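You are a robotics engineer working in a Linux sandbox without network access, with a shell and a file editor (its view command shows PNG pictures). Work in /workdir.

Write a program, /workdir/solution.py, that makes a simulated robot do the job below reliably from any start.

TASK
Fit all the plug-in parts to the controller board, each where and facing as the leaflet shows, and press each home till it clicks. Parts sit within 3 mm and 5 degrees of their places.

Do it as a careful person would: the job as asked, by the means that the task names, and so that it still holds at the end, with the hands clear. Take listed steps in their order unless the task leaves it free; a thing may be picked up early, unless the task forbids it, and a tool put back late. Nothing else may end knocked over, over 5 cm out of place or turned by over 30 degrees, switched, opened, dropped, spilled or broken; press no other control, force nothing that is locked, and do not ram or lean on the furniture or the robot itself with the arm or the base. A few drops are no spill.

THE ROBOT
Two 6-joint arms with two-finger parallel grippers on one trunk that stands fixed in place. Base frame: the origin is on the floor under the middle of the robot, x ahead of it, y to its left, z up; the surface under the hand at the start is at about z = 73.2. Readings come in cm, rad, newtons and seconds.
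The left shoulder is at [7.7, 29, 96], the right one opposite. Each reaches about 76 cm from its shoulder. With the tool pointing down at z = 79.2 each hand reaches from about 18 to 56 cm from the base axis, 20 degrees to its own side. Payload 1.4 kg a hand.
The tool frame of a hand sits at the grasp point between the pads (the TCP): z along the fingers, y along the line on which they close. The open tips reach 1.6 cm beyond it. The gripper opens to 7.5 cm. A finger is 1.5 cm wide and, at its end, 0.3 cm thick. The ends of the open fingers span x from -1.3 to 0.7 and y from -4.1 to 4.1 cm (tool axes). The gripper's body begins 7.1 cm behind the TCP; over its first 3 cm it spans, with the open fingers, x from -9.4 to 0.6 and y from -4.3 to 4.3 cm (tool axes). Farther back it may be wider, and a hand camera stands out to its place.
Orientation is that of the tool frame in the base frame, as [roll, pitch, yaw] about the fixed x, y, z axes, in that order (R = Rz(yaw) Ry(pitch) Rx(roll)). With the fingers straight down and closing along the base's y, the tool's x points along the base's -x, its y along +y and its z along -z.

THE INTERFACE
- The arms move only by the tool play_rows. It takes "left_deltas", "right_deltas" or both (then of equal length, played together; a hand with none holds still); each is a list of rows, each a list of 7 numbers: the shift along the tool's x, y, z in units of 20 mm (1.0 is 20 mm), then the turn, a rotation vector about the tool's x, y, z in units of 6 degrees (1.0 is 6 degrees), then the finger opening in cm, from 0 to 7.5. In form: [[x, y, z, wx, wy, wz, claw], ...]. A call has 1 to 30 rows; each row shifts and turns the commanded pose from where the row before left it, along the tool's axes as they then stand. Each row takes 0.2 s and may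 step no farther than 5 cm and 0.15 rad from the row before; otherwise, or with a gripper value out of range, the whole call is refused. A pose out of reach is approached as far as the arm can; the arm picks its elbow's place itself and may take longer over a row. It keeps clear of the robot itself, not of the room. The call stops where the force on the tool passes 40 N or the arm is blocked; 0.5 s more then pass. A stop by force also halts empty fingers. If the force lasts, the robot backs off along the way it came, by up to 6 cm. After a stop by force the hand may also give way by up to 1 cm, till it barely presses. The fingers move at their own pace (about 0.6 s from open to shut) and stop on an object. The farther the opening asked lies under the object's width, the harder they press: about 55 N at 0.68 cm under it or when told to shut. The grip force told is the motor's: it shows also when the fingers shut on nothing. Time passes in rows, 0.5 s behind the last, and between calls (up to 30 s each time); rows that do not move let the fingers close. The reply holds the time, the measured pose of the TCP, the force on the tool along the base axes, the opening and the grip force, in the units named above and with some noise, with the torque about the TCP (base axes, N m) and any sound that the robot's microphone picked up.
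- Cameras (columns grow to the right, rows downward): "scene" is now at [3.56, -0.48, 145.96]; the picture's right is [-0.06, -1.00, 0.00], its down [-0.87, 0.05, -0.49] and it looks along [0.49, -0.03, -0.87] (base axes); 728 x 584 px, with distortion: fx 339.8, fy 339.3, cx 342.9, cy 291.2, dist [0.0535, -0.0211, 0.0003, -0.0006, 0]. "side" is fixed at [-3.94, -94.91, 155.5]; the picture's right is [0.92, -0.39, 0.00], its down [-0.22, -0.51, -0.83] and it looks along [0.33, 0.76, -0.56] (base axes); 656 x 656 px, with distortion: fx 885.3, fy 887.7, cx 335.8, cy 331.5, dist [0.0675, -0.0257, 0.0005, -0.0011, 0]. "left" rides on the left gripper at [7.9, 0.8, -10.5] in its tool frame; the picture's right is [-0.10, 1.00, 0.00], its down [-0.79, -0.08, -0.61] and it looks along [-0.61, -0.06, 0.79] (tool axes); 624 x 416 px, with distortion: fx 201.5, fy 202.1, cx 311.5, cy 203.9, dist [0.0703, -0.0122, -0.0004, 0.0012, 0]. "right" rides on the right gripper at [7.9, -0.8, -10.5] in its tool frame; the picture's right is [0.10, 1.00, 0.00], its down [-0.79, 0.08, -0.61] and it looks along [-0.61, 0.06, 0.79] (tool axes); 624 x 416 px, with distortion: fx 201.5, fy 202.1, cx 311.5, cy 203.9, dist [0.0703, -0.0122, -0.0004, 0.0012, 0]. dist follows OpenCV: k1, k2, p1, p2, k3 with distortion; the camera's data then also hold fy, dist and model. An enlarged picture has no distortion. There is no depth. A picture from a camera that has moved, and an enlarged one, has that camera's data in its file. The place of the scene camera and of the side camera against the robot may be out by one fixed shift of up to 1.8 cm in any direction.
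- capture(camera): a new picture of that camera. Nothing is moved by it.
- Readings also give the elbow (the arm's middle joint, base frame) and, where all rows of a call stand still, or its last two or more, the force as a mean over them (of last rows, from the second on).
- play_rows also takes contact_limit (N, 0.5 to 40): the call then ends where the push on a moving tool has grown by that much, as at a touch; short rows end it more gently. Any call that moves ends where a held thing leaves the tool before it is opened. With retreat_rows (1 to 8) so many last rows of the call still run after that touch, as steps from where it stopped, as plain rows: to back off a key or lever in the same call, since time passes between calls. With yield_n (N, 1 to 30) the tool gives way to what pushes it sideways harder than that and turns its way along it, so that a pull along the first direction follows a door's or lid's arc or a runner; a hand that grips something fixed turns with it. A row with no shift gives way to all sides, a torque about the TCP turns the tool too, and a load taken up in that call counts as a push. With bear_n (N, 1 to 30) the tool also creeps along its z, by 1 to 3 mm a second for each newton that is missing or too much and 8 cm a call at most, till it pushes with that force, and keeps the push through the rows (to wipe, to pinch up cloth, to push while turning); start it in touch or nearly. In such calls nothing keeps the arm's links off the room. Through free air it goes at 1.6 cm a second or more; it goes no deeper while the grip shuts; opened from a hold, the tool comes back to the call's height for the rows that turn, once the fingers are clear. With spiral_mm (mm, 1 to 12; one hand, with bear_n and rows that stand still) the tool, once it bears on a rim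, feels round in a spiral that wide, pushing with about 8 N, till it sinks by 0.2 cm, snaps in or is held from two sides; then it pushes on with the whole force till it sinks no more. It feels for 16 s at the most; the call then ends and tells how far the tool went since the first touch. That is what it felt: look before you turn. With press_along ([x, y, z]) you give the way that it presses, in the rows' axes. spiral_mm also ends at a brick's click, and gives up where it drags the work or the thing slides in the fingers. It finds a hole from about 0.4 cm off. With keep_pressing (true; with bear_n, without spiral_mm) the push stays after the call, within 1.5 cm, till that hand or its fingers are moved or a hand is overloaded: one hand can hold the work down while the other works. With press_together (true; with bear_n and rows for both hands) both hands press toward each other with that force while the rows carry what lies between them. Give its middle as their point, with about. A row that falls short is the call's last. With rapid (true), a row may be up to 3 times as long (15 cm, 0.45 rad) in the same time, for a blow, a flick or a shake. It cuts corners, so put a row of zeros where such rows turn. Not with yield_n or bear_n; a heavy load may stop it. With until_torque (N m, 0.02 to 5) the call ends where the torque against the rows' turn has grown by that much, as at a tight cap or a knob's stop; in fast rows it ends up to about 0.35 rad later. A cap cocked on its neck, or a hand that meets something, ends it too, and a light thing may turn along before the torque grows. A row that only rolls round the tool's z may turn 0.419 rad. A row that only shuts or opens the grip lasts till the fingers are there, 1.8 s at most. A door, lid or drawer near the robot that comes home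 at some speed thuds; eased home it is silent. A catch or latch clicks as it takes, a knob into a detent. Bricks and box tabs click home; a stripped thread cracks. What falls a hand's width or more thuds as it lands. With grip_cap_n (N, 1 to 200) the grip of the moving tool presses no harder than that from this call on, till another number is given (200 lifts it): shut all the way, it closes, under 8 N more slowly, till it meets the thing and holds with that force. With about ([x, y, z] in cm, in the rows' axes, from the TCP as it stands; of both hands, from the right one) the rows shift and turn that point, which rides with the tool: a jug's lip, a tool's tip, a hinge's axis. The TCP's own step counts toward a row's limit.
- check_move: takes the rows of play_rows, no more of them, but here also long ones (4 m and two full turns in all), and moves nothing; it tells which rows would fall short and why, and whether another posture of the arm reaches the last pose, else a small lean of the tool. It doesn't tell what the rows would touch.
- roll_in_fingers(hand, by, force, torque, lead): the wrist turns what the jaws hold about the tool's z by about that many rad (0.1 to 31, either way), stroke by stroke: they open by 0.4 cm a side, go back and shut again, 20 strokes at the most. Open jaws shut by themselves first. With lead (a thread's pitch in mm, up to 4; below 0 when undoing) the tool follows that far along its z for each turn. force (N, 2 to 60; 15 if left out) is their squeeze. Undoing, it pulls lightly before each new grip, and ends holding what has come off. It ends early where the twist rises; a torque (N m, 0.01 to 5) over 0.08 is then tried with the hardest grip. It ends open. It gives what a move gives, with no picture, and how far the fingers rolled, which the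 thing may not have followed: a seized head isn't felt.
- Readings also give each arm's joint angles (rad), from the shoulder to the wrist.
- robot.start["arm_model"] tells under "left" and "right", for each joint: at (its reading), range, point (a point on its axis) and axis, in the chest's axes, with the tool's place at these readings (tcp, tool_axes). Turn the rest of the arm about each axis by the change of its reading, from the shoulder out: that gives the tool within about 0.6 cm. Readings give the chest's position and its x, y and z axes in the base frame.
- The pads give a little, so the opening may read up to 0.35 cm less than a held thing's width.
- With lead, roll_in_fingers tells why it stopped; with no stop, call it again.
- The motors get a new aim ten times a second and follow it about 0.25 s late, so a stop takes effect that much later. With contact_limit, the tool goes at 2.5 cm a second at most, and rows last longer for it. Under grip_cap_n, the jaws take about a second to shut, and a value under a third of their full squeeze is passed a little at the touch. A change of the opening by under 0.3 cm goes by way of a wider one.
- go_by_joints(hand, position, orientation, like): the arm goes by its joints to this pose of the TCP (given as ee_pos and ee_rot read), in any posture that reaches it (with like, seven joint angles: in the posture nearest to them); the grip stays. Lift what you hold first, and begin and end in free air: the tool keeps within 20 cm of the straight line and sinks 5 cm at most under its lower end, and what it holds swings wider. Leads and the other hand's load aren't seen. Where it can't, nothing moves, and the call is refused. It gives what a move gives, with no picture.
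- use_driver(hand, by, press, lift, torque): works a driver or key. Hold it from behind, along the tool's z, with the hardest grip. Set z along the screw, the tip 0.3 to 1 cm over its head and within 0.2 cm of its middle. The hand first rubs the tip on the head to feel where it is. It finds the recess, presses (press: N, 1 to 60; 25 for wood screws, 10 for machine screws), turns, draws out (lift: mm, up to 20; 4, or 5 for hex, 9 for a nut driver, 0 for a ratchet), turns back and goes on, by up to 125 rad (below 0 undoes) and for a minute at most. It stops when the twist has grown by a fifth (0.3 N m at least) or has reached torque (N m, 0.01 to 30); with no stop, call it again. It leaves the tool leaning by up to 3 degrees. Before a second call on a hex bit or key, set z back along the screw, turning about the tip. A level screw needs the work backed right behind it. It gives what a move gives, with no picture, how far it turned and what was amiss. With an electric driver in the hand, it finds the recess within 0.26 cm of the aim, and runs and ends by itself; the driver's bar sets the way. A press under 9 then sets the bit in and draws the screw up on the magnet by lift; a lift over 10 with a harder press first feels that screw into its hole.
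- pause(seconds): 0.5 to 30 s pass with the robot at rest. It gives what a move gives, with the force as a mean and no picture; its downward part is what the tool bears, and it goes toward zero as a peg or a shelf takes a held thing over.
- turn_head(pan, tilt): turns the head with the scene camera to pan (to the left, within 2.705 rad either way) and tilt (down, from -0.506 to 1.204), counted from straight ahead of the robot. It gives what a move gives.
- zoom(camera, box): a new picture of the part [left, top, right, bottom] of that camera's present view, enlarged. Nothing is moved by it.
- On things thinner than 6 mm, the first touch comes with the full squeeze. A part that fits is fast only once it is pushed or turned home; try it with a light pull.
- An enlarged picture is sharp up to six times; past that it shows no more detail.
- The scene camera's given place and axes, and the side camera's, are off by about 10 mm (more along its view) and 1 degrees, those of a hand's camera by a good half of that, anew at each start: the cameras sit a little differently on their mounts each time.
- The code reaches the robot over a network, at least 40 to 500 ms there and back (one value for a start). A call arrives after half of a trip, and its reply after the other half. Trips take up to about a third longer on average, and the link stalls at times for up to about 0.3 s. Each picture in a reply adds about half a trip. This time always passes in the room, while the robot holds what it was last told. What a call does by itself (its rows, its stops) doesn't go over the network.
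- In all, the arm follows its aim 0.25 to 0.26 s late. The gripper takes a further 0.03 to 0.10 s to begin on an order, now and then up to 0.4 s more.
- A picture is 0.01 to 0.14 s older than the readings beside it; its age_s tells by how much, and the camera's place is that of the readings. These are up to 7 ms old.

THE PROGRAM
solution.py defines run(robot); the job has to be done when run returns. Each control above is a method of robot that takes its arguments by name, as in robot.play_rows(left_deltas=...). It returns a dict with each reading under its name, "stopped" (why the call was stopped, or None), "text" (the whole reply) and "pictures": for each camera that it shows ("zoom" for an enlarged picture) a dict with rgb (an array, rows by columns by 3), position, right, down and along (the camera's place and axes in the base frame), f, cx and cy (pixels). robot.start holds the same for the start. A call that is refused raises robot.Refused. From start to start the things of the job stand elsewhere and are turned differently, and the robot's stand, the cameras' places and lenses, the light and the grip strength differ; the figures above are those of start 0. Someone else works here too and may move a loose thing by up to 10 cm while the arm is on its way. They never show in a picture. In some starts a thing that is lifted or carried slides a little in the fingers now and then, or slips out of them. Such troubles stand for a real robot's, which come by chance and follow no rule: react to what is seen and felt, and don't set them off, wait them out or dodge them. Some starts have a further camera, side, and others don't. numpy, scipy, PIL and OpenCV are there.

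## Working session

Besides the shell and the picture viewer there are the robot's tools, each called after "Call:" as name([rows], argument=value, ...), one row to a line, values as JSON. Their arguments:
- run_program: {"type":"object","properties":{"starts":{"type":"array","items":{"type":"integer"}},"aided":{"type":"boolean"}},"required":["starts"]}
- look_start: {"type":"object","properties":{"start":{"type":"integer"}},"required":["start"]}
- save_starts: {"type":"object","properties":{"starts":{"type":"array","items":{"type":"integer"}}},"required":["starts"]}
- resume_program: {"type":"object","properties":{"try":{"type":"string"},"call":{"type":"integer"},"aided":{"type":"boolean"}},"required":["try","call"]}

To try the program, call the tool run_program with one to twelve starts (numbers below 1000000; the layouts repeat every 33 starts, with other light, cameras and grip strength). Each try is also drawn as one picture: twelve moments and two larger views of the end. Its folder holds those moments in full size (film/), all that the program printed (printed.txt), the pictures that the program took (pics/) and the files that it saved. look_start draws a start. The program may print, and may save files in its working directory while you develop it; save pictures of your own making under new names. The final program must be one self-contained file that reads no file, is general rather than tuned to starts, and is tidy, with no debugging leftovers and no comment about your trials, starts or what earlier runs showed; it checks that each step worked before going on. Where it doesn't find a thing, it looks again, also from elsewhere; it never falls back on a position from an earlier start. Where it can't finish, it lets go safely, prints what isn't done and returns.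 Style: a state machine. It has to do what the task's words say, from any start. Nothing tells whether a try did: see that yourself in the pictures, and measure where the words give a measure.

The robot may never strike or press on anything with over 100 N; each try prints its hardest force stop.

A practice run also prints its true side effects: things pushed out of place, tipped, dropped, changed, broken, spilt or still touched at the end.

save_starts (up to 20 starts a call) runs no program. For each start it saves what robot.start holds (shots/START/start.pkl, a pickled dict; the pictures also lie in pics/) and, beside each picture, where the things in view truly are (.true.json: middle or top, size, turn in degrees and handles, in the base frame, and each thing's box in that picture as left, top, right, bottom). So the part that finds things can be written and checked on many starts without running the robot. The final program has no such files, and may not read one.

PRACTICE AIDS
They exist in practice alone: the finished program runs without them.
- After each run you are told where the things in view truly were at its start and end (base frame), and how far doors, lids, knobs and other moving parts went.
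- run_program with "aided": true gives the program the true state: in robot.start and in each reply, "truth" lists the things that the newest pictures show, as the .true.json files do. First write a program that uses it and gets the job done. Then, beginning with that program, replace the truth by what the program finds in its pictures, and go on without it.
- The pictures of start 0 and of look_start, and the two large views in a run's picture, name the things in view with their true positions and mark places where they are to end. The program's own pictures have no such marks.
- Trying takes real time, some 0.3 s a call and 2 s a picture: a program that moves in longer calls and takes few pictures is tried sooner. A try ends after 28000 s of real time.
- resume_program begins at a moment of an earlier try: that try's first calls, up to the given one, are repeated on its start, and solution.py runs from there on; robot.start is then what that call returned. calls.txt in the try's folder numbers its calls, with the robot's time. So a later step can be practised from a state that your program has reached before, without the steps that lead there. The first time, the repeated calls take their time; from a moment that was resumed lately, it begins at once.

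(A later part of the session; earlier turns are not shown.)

```bash
cd /workdir && cat src/job.py
```

```text
from moves import *

# ---------------------------------------------------------------- the job's states

class Job:
    """Each state does one step, checks it and gives the next state."""

    # The most tries at one step, twists at a stuck part, and setbacks without a fresh choice between them.
    TRIES, STROKES, SETBACKS = 24, 70, 4

    def __init__(self, robot):
        self.robot = robot
        self.arms = [Arm(robot, hand) for hand in SIDE]
        self.arms[0].partner, self.arms[1].partner = self.arms[::-1]
        self.loose = [Part(KINDS[name]) for _, name, _ in STEPS]
        self.fitted, self.given_up = {}, set()
        self.tries = [0] * len(STEPS)
        self.bench = self.calibration = self.board_model = self.head_view = None
        self.part = self.due = self.planner = self.plan = self.hold = self.seen = self.gains = self.q = self.way = None
        self.step = self.presses = self.setbacks = 0

    def run(self):
        """Go through the states. A step that is refused, or whose sums don't work out, is a setback like any other."""
        state = self.begin
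        while state is not None:
            try:
                state = state()
            except (Trouble, self.robot.Refused, ValueError, IndexError, cv2.error) as trouble:
                print("Setback:", trouble)
                self.setbacks += 1
                state = self.recover if self.setbacks < self.SETBACKS else self.finish if self.setbacks == self.SETBACKS else None
        for k, (name, kind, _) in enumerate(STEPS):
            if k not in self.fitted:
                print("Not done: the %s (%s)." % (kind, name))

    # ------------------------------------------------------------ helpers

    def others(self, part):
        return [p for p in self.loose + list(self.fitted.values()) if p is not part and p.T is not None]

    def seats(self, step):
        seat = self.bench.board.T @ pose(None, STEPS[step][2])
        return [seat, seat @ pose(rz(math.pi))][:1 + KINDS[STEPS[step][1]].reversible]

    def step_of(self, part):
        """The first open step for a part's kind."""
        return next(k for k, step in enumerate(STEPS) if step[1] == part.kind.name and k not in self.fitted)

    def planner_for(self, part, due, without=None):
        others = [p for p in self.others(part) if p is not without]
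        return Planner(self.arms, self.bench, part, others, self.seats(self.step_of(part)), due)

    def travel(self, arm, goal, **options):
        held = self.hold if self.hold is not None and self.hold.arm is arm else None
        relief = self.bench.relief.with_things(self.others(self.hold and self.hold.part))
        if held:
            options["load"] = held.load
        travel(arm, relief, self.bench.table, goal, pace=1.2 if held else 1.8, **options)

    def parked(self, arm):
        return np.abs(arm.joints - PARK).max() < 0.2

    def park(self, arm):
        if not self.parked(arm):
            self.travel(arm, forward(arm.hand, PARK), rest=0)
        if arm.adrift and self.parked(arm):
            arm.jump(PARK)

    def over_board(self, part, margin):
        P = apply(inv(self.bench.board.T) @ part.T, part.model.points(*part.model.edge_points(0.5)[:2]))
        return bool(np.all(np.abs(P[:, :2]) < BOARD.hi[0, :2] + margin, axis=1).any())

    def stuck(self, part):
        """Whether a part reaches both over and under the board."""
        heights = apply(part.T, part.model.corners)[:, 2] - self.bench.board.T[2, 3]
        return self.over_board(part, 0.1) and heights.min() < -0.5 and heights.max() > 0

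    def rested(self, part, T):
        """A pose as a hand sees it, brought to the height of what the part lies on."""
        corners = apply(T, part.model.corners)
        gap, height = (corners[:, 2] - self.bench.relief.at(corners)).min(), corners[:, 2].min() - self.bench.table
        if abs(gap) > 0.55:
            in_the_open = self.bench.relief.at(corners, 0.3).max() < self.bench.table + 0.1
            gap = height if in_the_open else min(height, 0)
        return shifted(T, -UP * gap)

    def check_hold(self):
        hold, model = self.hold, self.part.model
        if not hold.see(hold.arm.look(apply(hold.T, model.centre), zoom_for(model, 15))):
            raise Trouble("the %s isn't in the fingers as it should be" % self.part.kind.name)

    def survey(self):
        """Take the head camera's enlarged picture of the bench and find the board in it."""
        for pan, tilt in ((0.0, 1.05), (0.0, 0.95), (0.25, 1.1), (-0.25, 1.1)):
            self.robot.turn_head(pan=pan, tilt=tilt)
            lens, tiles = self.robot.start["pictures"]["scene"], []
            half = np.array(lens["rgb"].shape[1::-1]) / SURVEY_F / 2
            for middle in itertools.product((-0.6, -0.19, 0.22, 0.63), (-0.135, 0.2)):
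                frame = np.concatenate([middle - half, middle + half]) * lens["f"] + [lens["cx"], lens["cy"]] * 2
                tiles.append(Picture.of(self.robot.zoom(camera="scene", box=frame.round().astype(int).tolist())["pictures"]["zoom"]))
            picture = stitch(tiles)
            board = find_board(picture) if self.head_view is None else self.board_again(picture)
            if board.support > 0.4:
                if self.head_view is None:
                    self.gains = white_gains(picture, board.T)
                picture.balance(self.gains)
                self.head_view = picture, board.T
                return True
        return False

    def board_again(self, picture):
        earlier, C = self.head_view
        return find_near(self.board_model, picture, inv(picture.T) @ earlier.T @ C, 12, prior=information(0.01, 0.5), pixels=4.0)

    # ------------------------------------------------------------ getting ready

    def begin(self):
        for arm in self.arms:
            arm.jump(PARK)
        if not self.survey():
            print("The board is not to be seen.")
            return self.finish
        picture, C = self.head_view
        T = picture.T @ C
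        board = pose(rz(math.atan2(T[1, 0], T[0, 0])), (*T[:2, 3], TABLE_GUESS + BOARD_HEIGHT))
        self.bench, self.board_model = Bench(picture, board @ inv(C), board), BOARD
        self.calibration = Calibration(self.arms, board)
        return self.calibrate

    def calibrate(self):
        """Learn each arm's errors from views of the board."""
        for arm in self.arms:
            good, gains = 0, []
            for k, view in enumerate(views_of(arm, self.bench.relief, self.bench.board.T[:3, 3], 27)):
                self.travel(arm, view, rest=2)
                picture = arm.look(None, 2.4)
                if k == 0:
                    arm.find_fingers([picture])
                    arm.add_fingers(picture)
                turns = (0,) if good > 1 else (0, -0.06, 0.06, -0.12, 0.12)
                got = find_near(BOARD, picture, inv(arm.camera()) @ self.calibration.board, 30 if good > 1 else 90, turns)
                if got.support > 0.5:
                    self.calibration.add(arm, picture, got)
                    gains.append(white_gains(picture, got.T))
                    good += 1
                if good == 4:
                    break
            arm.gains = np.median([g for g in gains if g is not None] or [1.0], axis=0)
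            self.park(arm)
        self.calibration.fix_board()
        picture, C = self.head_view
        self.bench = Bench(picture, self.calibration.board @ inv(C), self.calibration.board)
        return self.find_parts

    def look_around(self):
        for arm in self.arms:
            self.park(arm)
        self.survey()
        return self.find_parts

    def find_parts(self):
        """Keep the loose parts that still lie where they were, and search for the others."""
        picture, C = self.head_view
        sweep = Sweep(picture, self.bench.board.T @ inv(C), self.bench, list(self.fitted.values()), 85.0)
        for part in self.loose:
            if part.T is not None and not sweep.confirm(part):
                part.T = None
        missing = [part for part in self.loose if part.T is None]
        sweep.find(missing)
        for part in missing:
            part.T = part.T if part.T is None else self.rested(part, part.T)
        return self.choose

    def search(self):
        """Look over the bench from close by for a part that the head's camera hasn't found."""
        self.tries[self.step] += 2
        part = next(p for p in self.loose if p.kind.name == STEPS[self.step][1])
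        board, table = self.bench.board.T, self.bench.table
        places = [np.array([x, y, table]) for x, y in grid((26, board[1, 3] - 40), (63, board[1, 3] + 41), 18).reshape(-1, 2)]
        last = part.misses[-1][0] if part.misses else self.bench.foams[0].middle if self.bench.foams else board[:3, 3]
        while places:
            place = places.pop(int(np.argmin([np.linalg.norm(p - last) for p in places])))
            arm = self.arms[int(place[1] < 0)]
            for view in views_of(arm, self.bench.relief, place, 24)[:1]:
                self.park(arm.partner)
                self.travel(arm, view, claw=7.5, rest=2)
                sweep = Sweep(arm.look(place, 2.4), arm.camera(), self.bench, self.others(part), 26.0)
                if not sweep.find([part]) and part.score > Sweep.SURE:
                    part.T = self.rested(part, part.T)
                    return self.choose
                part.T = None
        part.patience += 2
        return self.look_around

    # ------------------------------------------------------------ choosing

    def choose(self):
        """First clear the board of loose parts, then take the leaflet's next step."""
        open_steps = [k for k in range(len(STEPS)) if k not in self.fitted and k not in self.given_up]
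        if not open_steps:
            return self.finish
        self.step, self.setbacks = open_steps[0], 0
        kind = STEPS[self.step][1]
        if self.tries[self.step] >= self.TRIES:
            self.given_up.add(self.step)
            return self.choose
        placed = [part for part in self.loose if part.T is not None]
        in_the_way = [part for part in placed if self.over_board(part, 0.5) and part.moves < 6]
        if in_the_way:
            self.part, self.due = max(in_the_way, key=lambda p: p.middle[2] - 9 * self.stuck(p) - 3 * p.moves), False
            self.part.moves += 1
            return self.approach
        parts = [part for part in placed if part.kind.name == kind]
        if not parts:
            return self.search
        self.part, self.due = min(parts, key=lambda p: self.planner_for(p, True).pick_up().cost), True
        return self.approach

    def plan_pick(self, ready=None):
        """The plan for the chosen part, liking the arm that is ready; if there is none, one for the part in its way."""
        def bias(arm, grasps):
            tools, costs = self.part.T @ grasps.G, 0.0
            if self.stuck(self.part):
                off_centre = np.linalg.norm(apply(self.part.T, grasps.contact)[:, :2] - self.part.middle[:2], axis=1)
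                costs = 8 * (1 + tools[:, 2, 2]) + 2 * off_centre + 2 * grasps.cost + 3 * (np.abs(arm.solve(tools)[:, 5]) > 1.6)
            views = tools[:, :3] @ np.append(CAMERA_PLACE - (0, 0, BACK_OFF), 1) - self.part.middle
            for eye in self.part.missed_from(self.part.middle):
                costs = costs + 5 * np.maximum(views @ unit(eye - self.part.middle) / np.linalg.norm(views, axis=1), 0) ** 12
            return costs + 1.5 * (ready is not None) * ((arm is not ready) | ~alike(tools, back(arm.tool, -BACK_OFF)))

        self.planner = self.planner_for(self.part, self.due)
        plan = self.planner.pick_up(bias)
        if plan.cost < np.inf:
            return plan
        near = [p for p in self.others(self.part) if p in self.loose and p.moves < 6]
        for blocker in sorted(near, key=lambda p: np.linalg.norm(p.middle - self.part.middle) - p.model.radius):
            if self.planner_for(self.part, self.due, blocker).pick_up().cost < np.inf:
                planner = self.planner_for(blocker, False)
                plan = planner.pick_up()
                if plan.cost < np.inf:
                    self.part, self.due, self.planner = blocker, False, planner
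                    blocker.moves += 1
                    return plan
        return self.planner.free_up()

    # ------------------------------------------------------------ picking up

    def approach(self):
        """Bring a hand before the part and look at it from there, till the grasp suits what is seen."""
        self.plan = self.plan_pick()
        for _ in range(4):
            if self.plan.cost == np.inf:
                self.part.misses.append((self.part.middle, self.part.middle + UP))
                self.part.T = None
                raise Trouble("no way to pick up the " + self.part.kind.name)
            part, arm, grasp = self.part, self.plan.arm, self.plan.grasp
            self.park(arm.partner)
            self.travel(arm, back(part.T @ grasp.G[0], BACK_OFF), claw=min(grasp.width[0] + 2.0, 7.5), rest=2)
            self.seen = locate(arm, part, self.bench, self.others(part))
            if self.seen is None:
                part.misses.append((part.middle, arm.camera()[:3, 3]))
                part.T = self.plan = None
                raise Trouble("the %s isn't where it was" % part.kind.name)
            height = apply(self.rested(part, self.seen), part.model.centre)[2]
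            self.seen = at_height(arm.camera(), self.seen, part.model.centre, height, 0.5)
            drift = (apply(self.seen, part.model.centre) - part.middle) * (1, 1, 0)
            unmoved = np.linalg.norm(drift) < 1.0 and angle_between(self.seen, part.T) < 0.3
            part.T = self.rested(part, shifted(self.seen, -drift * unmoved))
            self.plan = self.plan_pick(arm)
            if self.part is part and self.plan.arm is arm and alike(part.T @ self.plan.grasp.G, back(arm.tool, -BACK_OFF))[0]:
                return self.shove if self.plan.action == "shove" else self.straddle
        raise Trouble("no steady view of the " + self.part.kind.name)

    def shove(self):
        """Push the part into the open with the fingertips. The next approach sees where it has got to."""
        part, arm, grasp = self.part, self.plan.arm, self.plan.grasp
        tool, way = self.seen @ grasp.G[0], (self.plan.T - part.T)[:3, 3]
        point = apply(inv(grasp.G[0]), grasp.contact[0])
        self.come_down(shifted(tool, 0.8 * UP), 0.15, grasp.width[0])
        land(arm, pose(None, point), tool @ pose(None, point), 1.0)
        start = apply(arm.tool, point)
        arm.slide(way + 0.5 * unit(way), point, 2 * unit(way) - 5 * UP)
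        part.T = shifted(part.T, unit(way) * max((apply(arm.tool, point) - start) @ unit(way) - 0.5, 0))
        arm.push(arm.joints, apply(arm.tool, point), 0 * UP, 1)
        arm.reach(shifted(arm.tool, 3 * UP - unit(way)), pace=0.6, rest=0)
        self.tries[self.step] += 1
< truncated lines 287-318 >
...owest(tool):
            return placed_points(tool[None], arm.claw, TIP_POINTS)[2].min()

        part, arm, grasp, tips = self.part, self.plan.arm, self.plan.grasp, pose(None, (0, 0, TIP))
        centre, planned = part.model.centre, part.T @ grasp.G[0]
        floor = max(lowest(planned) - max(clearance(self.planner.relief, planned[None], arm.claw, TIP_POINTS, 0.0)[0], 0), self.bench.table)
        for attempt, tolerance in enumerate((0.3, 0.3, 0.4) if self.plan.action in ("put", "drop") else (0.14, 0.14, 0.2, 0.3, 0.4)):
            if attempt:
                self.come_down(shifted(self.seen @ grasp.G[0], 0.6 * UP), 0.3, arm.claw)
            land(arm, tips, self.seen @ grasp.G[0] @ tips, 1.0)
            drift = (apply(self.seen, centre) - part.middle) * (1, 1, 0)
            picture, V = arm.look(apply(self.seen, centre), zoom_for(part.model, 14)), inv(arm.camera())
            picture.blockers += [(thing.model, V @ shifted(thing.T, drift)) for thing in [self.bench.board] + self.others(part)]
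            got = find_near(part.model, picture, V @ self.seen, 25, prior=information(0.03, 0.2))
            if got.support < 0.33:
                break
            seen, gap = arm.camera() @ got.T, lowest(arm.tool) - floor
            beside = abs((inv(seen @ grasp.G[0] @ tips) @ arm.tool @ tips)[1, 3]) < (arm.claw - grasp.width[0]) / 2
            if beside and gap > 0.7:
                raise Trouble("the fingers don't get down beside the " + part.kind.name)
            self.seen = at_height(arm.camera(), seen, centre, part.middle[2] + gap * (beside or gap < 0.3))
            if beside and abs((inv(self.seen @ grasp.G[0] @ tips) @ arm.tool @ tips)[0, 3]) < tolerance:
                break
        arm.push(arm.joints, apply(arm.tool, tips[:3, 3]), -0.5 * UP, 0)
        return self.grasp

    def grasp(self):
        part, arm, grasp = self.part, self.plan.arm, self.plan.grasp
        arm.shut(part.kind.squeeze(grasp.width[0]))
        if not (arm.holds(grasp.width[0]) or self.plan.action == "drop" and arm.width > 0.05):
            raise Trouble("the fingers missed the " + part.kind.name)
        self.hold = Hold(arm, part, grasp, self.seen)
        return self.loosen if self.stuck(part) else self.lift

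    def lift(self):
        hold, arm, board = self.hold, self.hold.arm, self.bench.board.T
        start = arm.tool
        if self.plan.action == "drop" and not hold.strokes and self.over_board(self.part, 0.3) and self.part.middle[2] < board[2, 3]:
            beyond = apply(inv(board), self.part.middle)[:2]
            k = int(np.argmax(np.abs(beyond) - BOARD.hi[0, :2]))
            arm.reach(shifted(start, 1.2 * np.sign(beyond[k]) * board[:3, k] + 0.3 * UP), pace=0.4)
        arm.reach(shifted(arm.tool, 3.5 * UP), pace=0.6)
        if arm.tool[2, 3] > start[2, 3] + 1.2:
            return self.put_down if self.plan.action == "drop" else self.inspect
        if self.over_board(self.part, 0.5) and hold.strokes < self.STROKES:
            return self.loosen
        arm.push(arm.joints, hold.T[:3, 3], 0 * UP, 1)
        self.part.T, self.hold = hold.T, None
        raise Trouble("the %s doesn't come up" % self.part.kind.name)

    def loosen(self):
        """Walk a part that is stuck in the board out over its edge, twisting it to and fro under a push."""
        hold, arm, board = self.hold, self.hold.arm, self.bench.board.T
        size = np.linalg.norm(self.part.model.high[:2])
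        way = WayOut(self.planner.relief, board, size)
        tool, contact = arm.tool, apply(inv(hold.G), hold.grasp.contact[0])
        start = here = apply(tool, contact)
        while hold.strokes < self.STROKES:
            q = arm.solve(shifted(turned(tool, UP * 0.33 * (-1) ** hold.strokes, start), (*(here - start)[:2], 0)))
            heading = board[:3, :3] @ way.heading(apply(inv(board), here))
            beyond = (np.abs(apply(inv(board), here)[:2]) - BOARD.hi[0, :2]).max()
            arm.push(q, here, 7 * heading + 8 * UP if beyond > 0 else 12 * heading)
            hold.strokes += 1
            before, here = here, apply(arm.tool, contact)
            if arm.width < 0.6 * hold.width:
                self.part.T = self.hold = None
                raise Trouble("the fingers have slipped off the " + self.part.kind.name)
            if here[2] > start[2] + 0.7 or np.linalg.norm(here - before) > 1.8 or beyond > size + 0.3:
                break
        return self.lift

    def inspect(self):
        """See how the part lies in the fingers."""
        self.check_hold()
        return self.decide

    def decide(self):
        hold = self.hold
        self.plan = self.planner.carry_on(hold.arm, hold.present_grasp, hold.lay)
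        if self.plan.cost == np.inf or self.tries[self.step] >= self.TRIES:
            raise Trouble("no way on with the " + self.part.kind.name)
        return {"fit": self.align, "put": self.put_down, "pass": self.meet}[self.plan.action]

    # ------------------------------------------------------------ putting down and passing on

    def put_down(self):
        hold, arm = self.hold, self.hold.arm
        tool = self.plan.T @ hold.G
        self.travel(arm, shifted(tool, 2 * UP))
        if arm.width < 0.25 * hold.width:
            raise Trouble("the %s has slipped" % self.part.kind.name)
        arm.reach(shifted(tool, -0.3 * UP), pace=0.35)
        self.part.T = self.rested(self.part, hold.T)
        self.let_go(arm, self.opening())
        self.tries[self.step] += 0.5 * self.due
        return self.choose

    def opening(self):
        """How far the fingers may open with the held part where it is planned to go."""
        return opening_for(self.planner.relief, self.part.model, self.plan.T, self.hold.G, self.hold.width + 0.1)

    def let_go(self, arm, claw, way=None):
        way = -arm.tool[:3, 2] if way is None else way
        arm.play([arm.aim] * 4, np.linspace(arm.width + 0.35, claw, 4))
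        self.hold = None
        arm.reach(shifted(arm.tool, 1.5 * way), pace=0.4, rest=0)
        arm.reach(shifted(arm.tool, (BACK_OFF - 1.5) * way))

    def meet(self):
        """Hold the part out and bring the other hand before it."""
        hold, giver, taker, taken = self.hold, self.plan.arm, self.plan.taker, self.plan.taken
        self.part.passes.append((self.plan.grasp.family[0], taken.family[0]))
        self.tries[self.step] += 0.3
        self.travel(giver, self.plan.T @ hold.G)
        self.check_hold()
        self.seen = hold.T
        if not taker.allows([taker.solve(back(self.seen @ taken.G[0], distance)) for distance in (10, BACK_OFF, 2, -0.6)]):
            return self.meet_otherwise
        self.travel(taker, back(self.seen @ taken.G[0], BACK_OFF), claw=min(taken.width[0] + TAKER_SPARE, 7.5), rest=2)
        return self.take

    def meet_otherwise(self):
        self.park(self.plan.taker)
        return self.decide

    def take(self):
        """Close in on the part by sight and grip it. Its distance is seen least well, so a further try varies that."""
        hold, taker, taken, model = self.hold, self.plan.taker, self.plan.taken, self.part.model
        depth, claw = TIP - apply(inv(taken.G[0]), taken.contact[0])[2], taker.claw
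        for farther in (0.08, 0.4, -0.25):
            for reach, distance in ((1.2, 2 * depth + 0.7), (0.4, 0.0)):
                picture = taker.look(apply(self.seen, model.centre), zoom_for(model, 17))
                got = passed_in(picture, inv(taker.camera()) @ self.seen, hold, reach)
                if got.support < 0.33:
                    break
                self.seen = taker.camera() @ shifted(got.T, farther * unit(apply(got.T, model.centre)))
                taker.reach(back(self.seen @ taken.G[0], distance), 0.15, pace=0.5)
            miss = apply(taker.tool, (0, 0, TIP)) - apply(self.seen @ taken.G[0], (0, 0, TIP))
            self.way = way_apart(hold.arm, taker)
            if got.support >= 0.33 and np.linalg.norm(miss) < 0.45 and self.way is not None:
                taker.shut(self.part.kind.squeeze(taken.width[0]))
                if taker.holds(taken.width[0], 0.15):
                    return self.hand_over
                taker.grip(claw)
            taker.reach(back(self.seen @ taken.G[0], 3.0), pace=0.6)
            self.check_hold()
            if self.way is None:
                break
        return self.meet_otherwise

    def hand_over(self):
        hold, giver = self.hold, self.plan.arm
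        passed = Hold(self.plan.taker, self.part, self.plan.taken, self.seen)
        passed.lay = hold.lay
        self.let_go(giver, hold.width + GIVER_SPARE + 0.1, self.way)
        self.hold = passed
        self.park(giver)
        if not self.parked(giver):
            raise Trouble("the hands don't get apart")
        return self.inspect

    # ------------------------------------------------------------ fitting

    def sight(self, reach):
        """Look at the held part and the board together, and note the pose of the part's seat as this arm sees it."""
        hold, arm, model = self.hold, self.hold.arm, self.part.model
        picture = arm.look((apply(hold.T, model.centre) + 2 * self.plan.T[:3, 3]) / 3, zoom_for(model, 16))
        if not hold.see(picture):
            raise Trouble("the %s has slipped" % self.part.kind.name)
        C = inv(arm.camera()) @ self.seen @ inv(self.plan.T) @ self.bench.board.T
        got = board_in(self.board_model, picture, C, apply(inv(self.bench.board.T), self.plan.T[:3, 3]), reach)
        if got.support < 0.3:
            raise Trouble("the board is hidden")
        self.seen = arm.camera() @ got.T @ inv(self.bench.board.T) @ self.plan.T

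    def align(self):
        hold, arm, kind = self.hold, self.hold.arm, self.part.kind
        self.seen, self.presses = self.plan.T, 0
        if kind.squeeze(hold.width) < FULL_GRIP:
            arm.shut(FULL_GRIP)
        above = self.seen @ pose(None, UP * (kind.depth + 1.8))
        self.travel(arm, above @ hold.G, rest=2)
        if np.linalg.norm((hold.T - above)[:3, 3]) > 1.7:
            raise Trouble("the hand doesn't get over the socket")
        self.sight(0.8)
        return self.set_on

    def set_on(self):
        """Set the pins lightly on the socket, again and again till the picture shows them in its mouth."""
        hold, arm, kind = self.hold, self.hold.arm, self.part.kind
        for _ in range(10):
            if angle_between(hold.G, self.plan.grasp.G[0]) > 0.2:
                self.tries[self.step] += 1
                return self.decide
            rim, arm.sounds = self.seen @ pose(None, UP * kind.depth), ""
            arm.reach(shifted(rim, 0.5 * UP) @ hold.G, 0.35, pace=0.5)
            self.q = land(arm, inv(hold.G), rim, np.linalg.norm(kind.feet, axis=1).max())
            self.sight(0.4)
            if hold.touches(self.seen @ pose(None, UP * kind.depth)) > 0.35 or "snap" in arm.sounds:
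                return self.press
            arm.reach(shifted(arm.tool, 1.0 * UP), pace=0.6, rest=0)
        raise Trouble("the %s doesn't find its socket" % kind.name)

    def press(self):
        """Press harder and harder till it clicks; the hardest only on a part that goes in."""
        hold, arm = self.hold, self.hold.arm
        start = arm.tool[2, 3]
        for force in (14, 19, 24, 29, 34, 38):
            overloaded = arm.reply["stopped"] and "blocked" not in arm.reply["stopped"]
            if "snap" in arm.sounds or overloaded or force > 25 + 2 * self.tries[self.step] and arm.tool[2, 3] > start - 0.25:
                break
            arm.push(self.q, hold.T[:3, 3], -force * UP)
        if "snap" in arm.sounds and not arm.reply["stopped"]:
            arm.push(self.q, hold.T[:3, 3], -19 * UP)
        arm.push(arm.joints, hold.T[:3, 3], -1 * UP, 1)
        if "snap" in arm.sounds:
            self.let_go(arm, self.opening())
            return self.verify
        hold.weigh(1 - 0.9 * hold.centred)
        self.tries[self.step] += 0.5
        self.presses += 1
        if self.presses > 2:
            raise Trouble("the %s doesn't click" % self.part.kind.name)
        arm.reach(shifted(arm.tool, 1.5 * UP), pace=0.6)
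        self.sight(0.4)
        return self.set_on

    def verify(self):
        """See that the part stays home, facing as it should, with the fingers off it."""
        part, arm, seat = self.part, self.plan.arm, inv(self.bench.board.T) @ self.plan.T
        picture = arm.look(self.seen[:3, 3], zoom_for(part.model, 19))
        C, fingers = inv(arm.camera()) @ self.seen, picture.blockers
        picture.blockers = fingers + [(part.model, C)]
        board = board_in(self.board_model, picture, C @ inv(seat), seat[:3, 3], 0.4).T
        picture.blockers = fingers + [(self.board_model, board)]
        got = find_near(part.model, picture, board @ seat, 8, prior=information(0.03, 0.15))
        got = turned_round(part.kind, picture, got.T) or got
        off = inv(board @ seat) @ got.T
        part.T = self.plan.T @ off
        if got.support < 0.33 or np.linalg.norm(apply(off, part.kind.feet) - part.kind.feet, axis=1).max() > 0.42:
            raise Trouble("the %s isn't home" % part.kind.name)
        part.T = self.plan.T
        self.loose.remove(part)
        self.fitted[self.step] = part
        self.board_model = board_with([STEPS[k] for k in self.fitted])
        print("Fitted the %s (%s)." % (part.kind.name, STEPS[self.step][0]))
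        return self.choose

    # ------------------------------------------------------------ trouble, and the end

    def recover(self):
        """Set down what is held, get the hands clear and look afresh."""
        if self.bench is None:
            return self.begin
        self.tries[self.step] += 1
        if self.plan is not None and self.plan.arm is not None:
            self.part.failed_grasps.append((self.plan.arm, self.plan.grasp.family[0]))
        if self.hold is not None and self.hold.arm.width < 0.05:
            self.hold = self.part.T = None
        for arm in self.arms:
            if not self.parked(arm) and (self.hold is None or self.hold.arm is not arm):
                arm.grip(min(max(arm.claw, arm.width + 0.7), 7.5))
                arm.reach(back(arm.tool, 3.5), pace=0.6)
                self.park(arm)
        if self.hold is not None:
            hold, arm = self.hold, self.hold.arm
            arm.reach(shifted(arm.tool, 2.5 * UP))
            self.plan = self.planner.set_down(arm, hold.present_grasp)
            if self.plan.cost < np.inf:
                self.put_down()
            else:
                self.let_go(arm, min(hold.width + 1.5, 7.5))
            self.part.T = None
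        self.plan = None
        return self.look_around

    def finish(self):
        """End with the hands empty and clear."""
        if self.hold is not None:
            self.let_go(self.hold.arm, min(self.hold.width + 1.5, 7.5))
        if self.bench is not None:
            for arm in self.arms:
                self.park(arm)


def run(robot):
    Job(robot).run()
```

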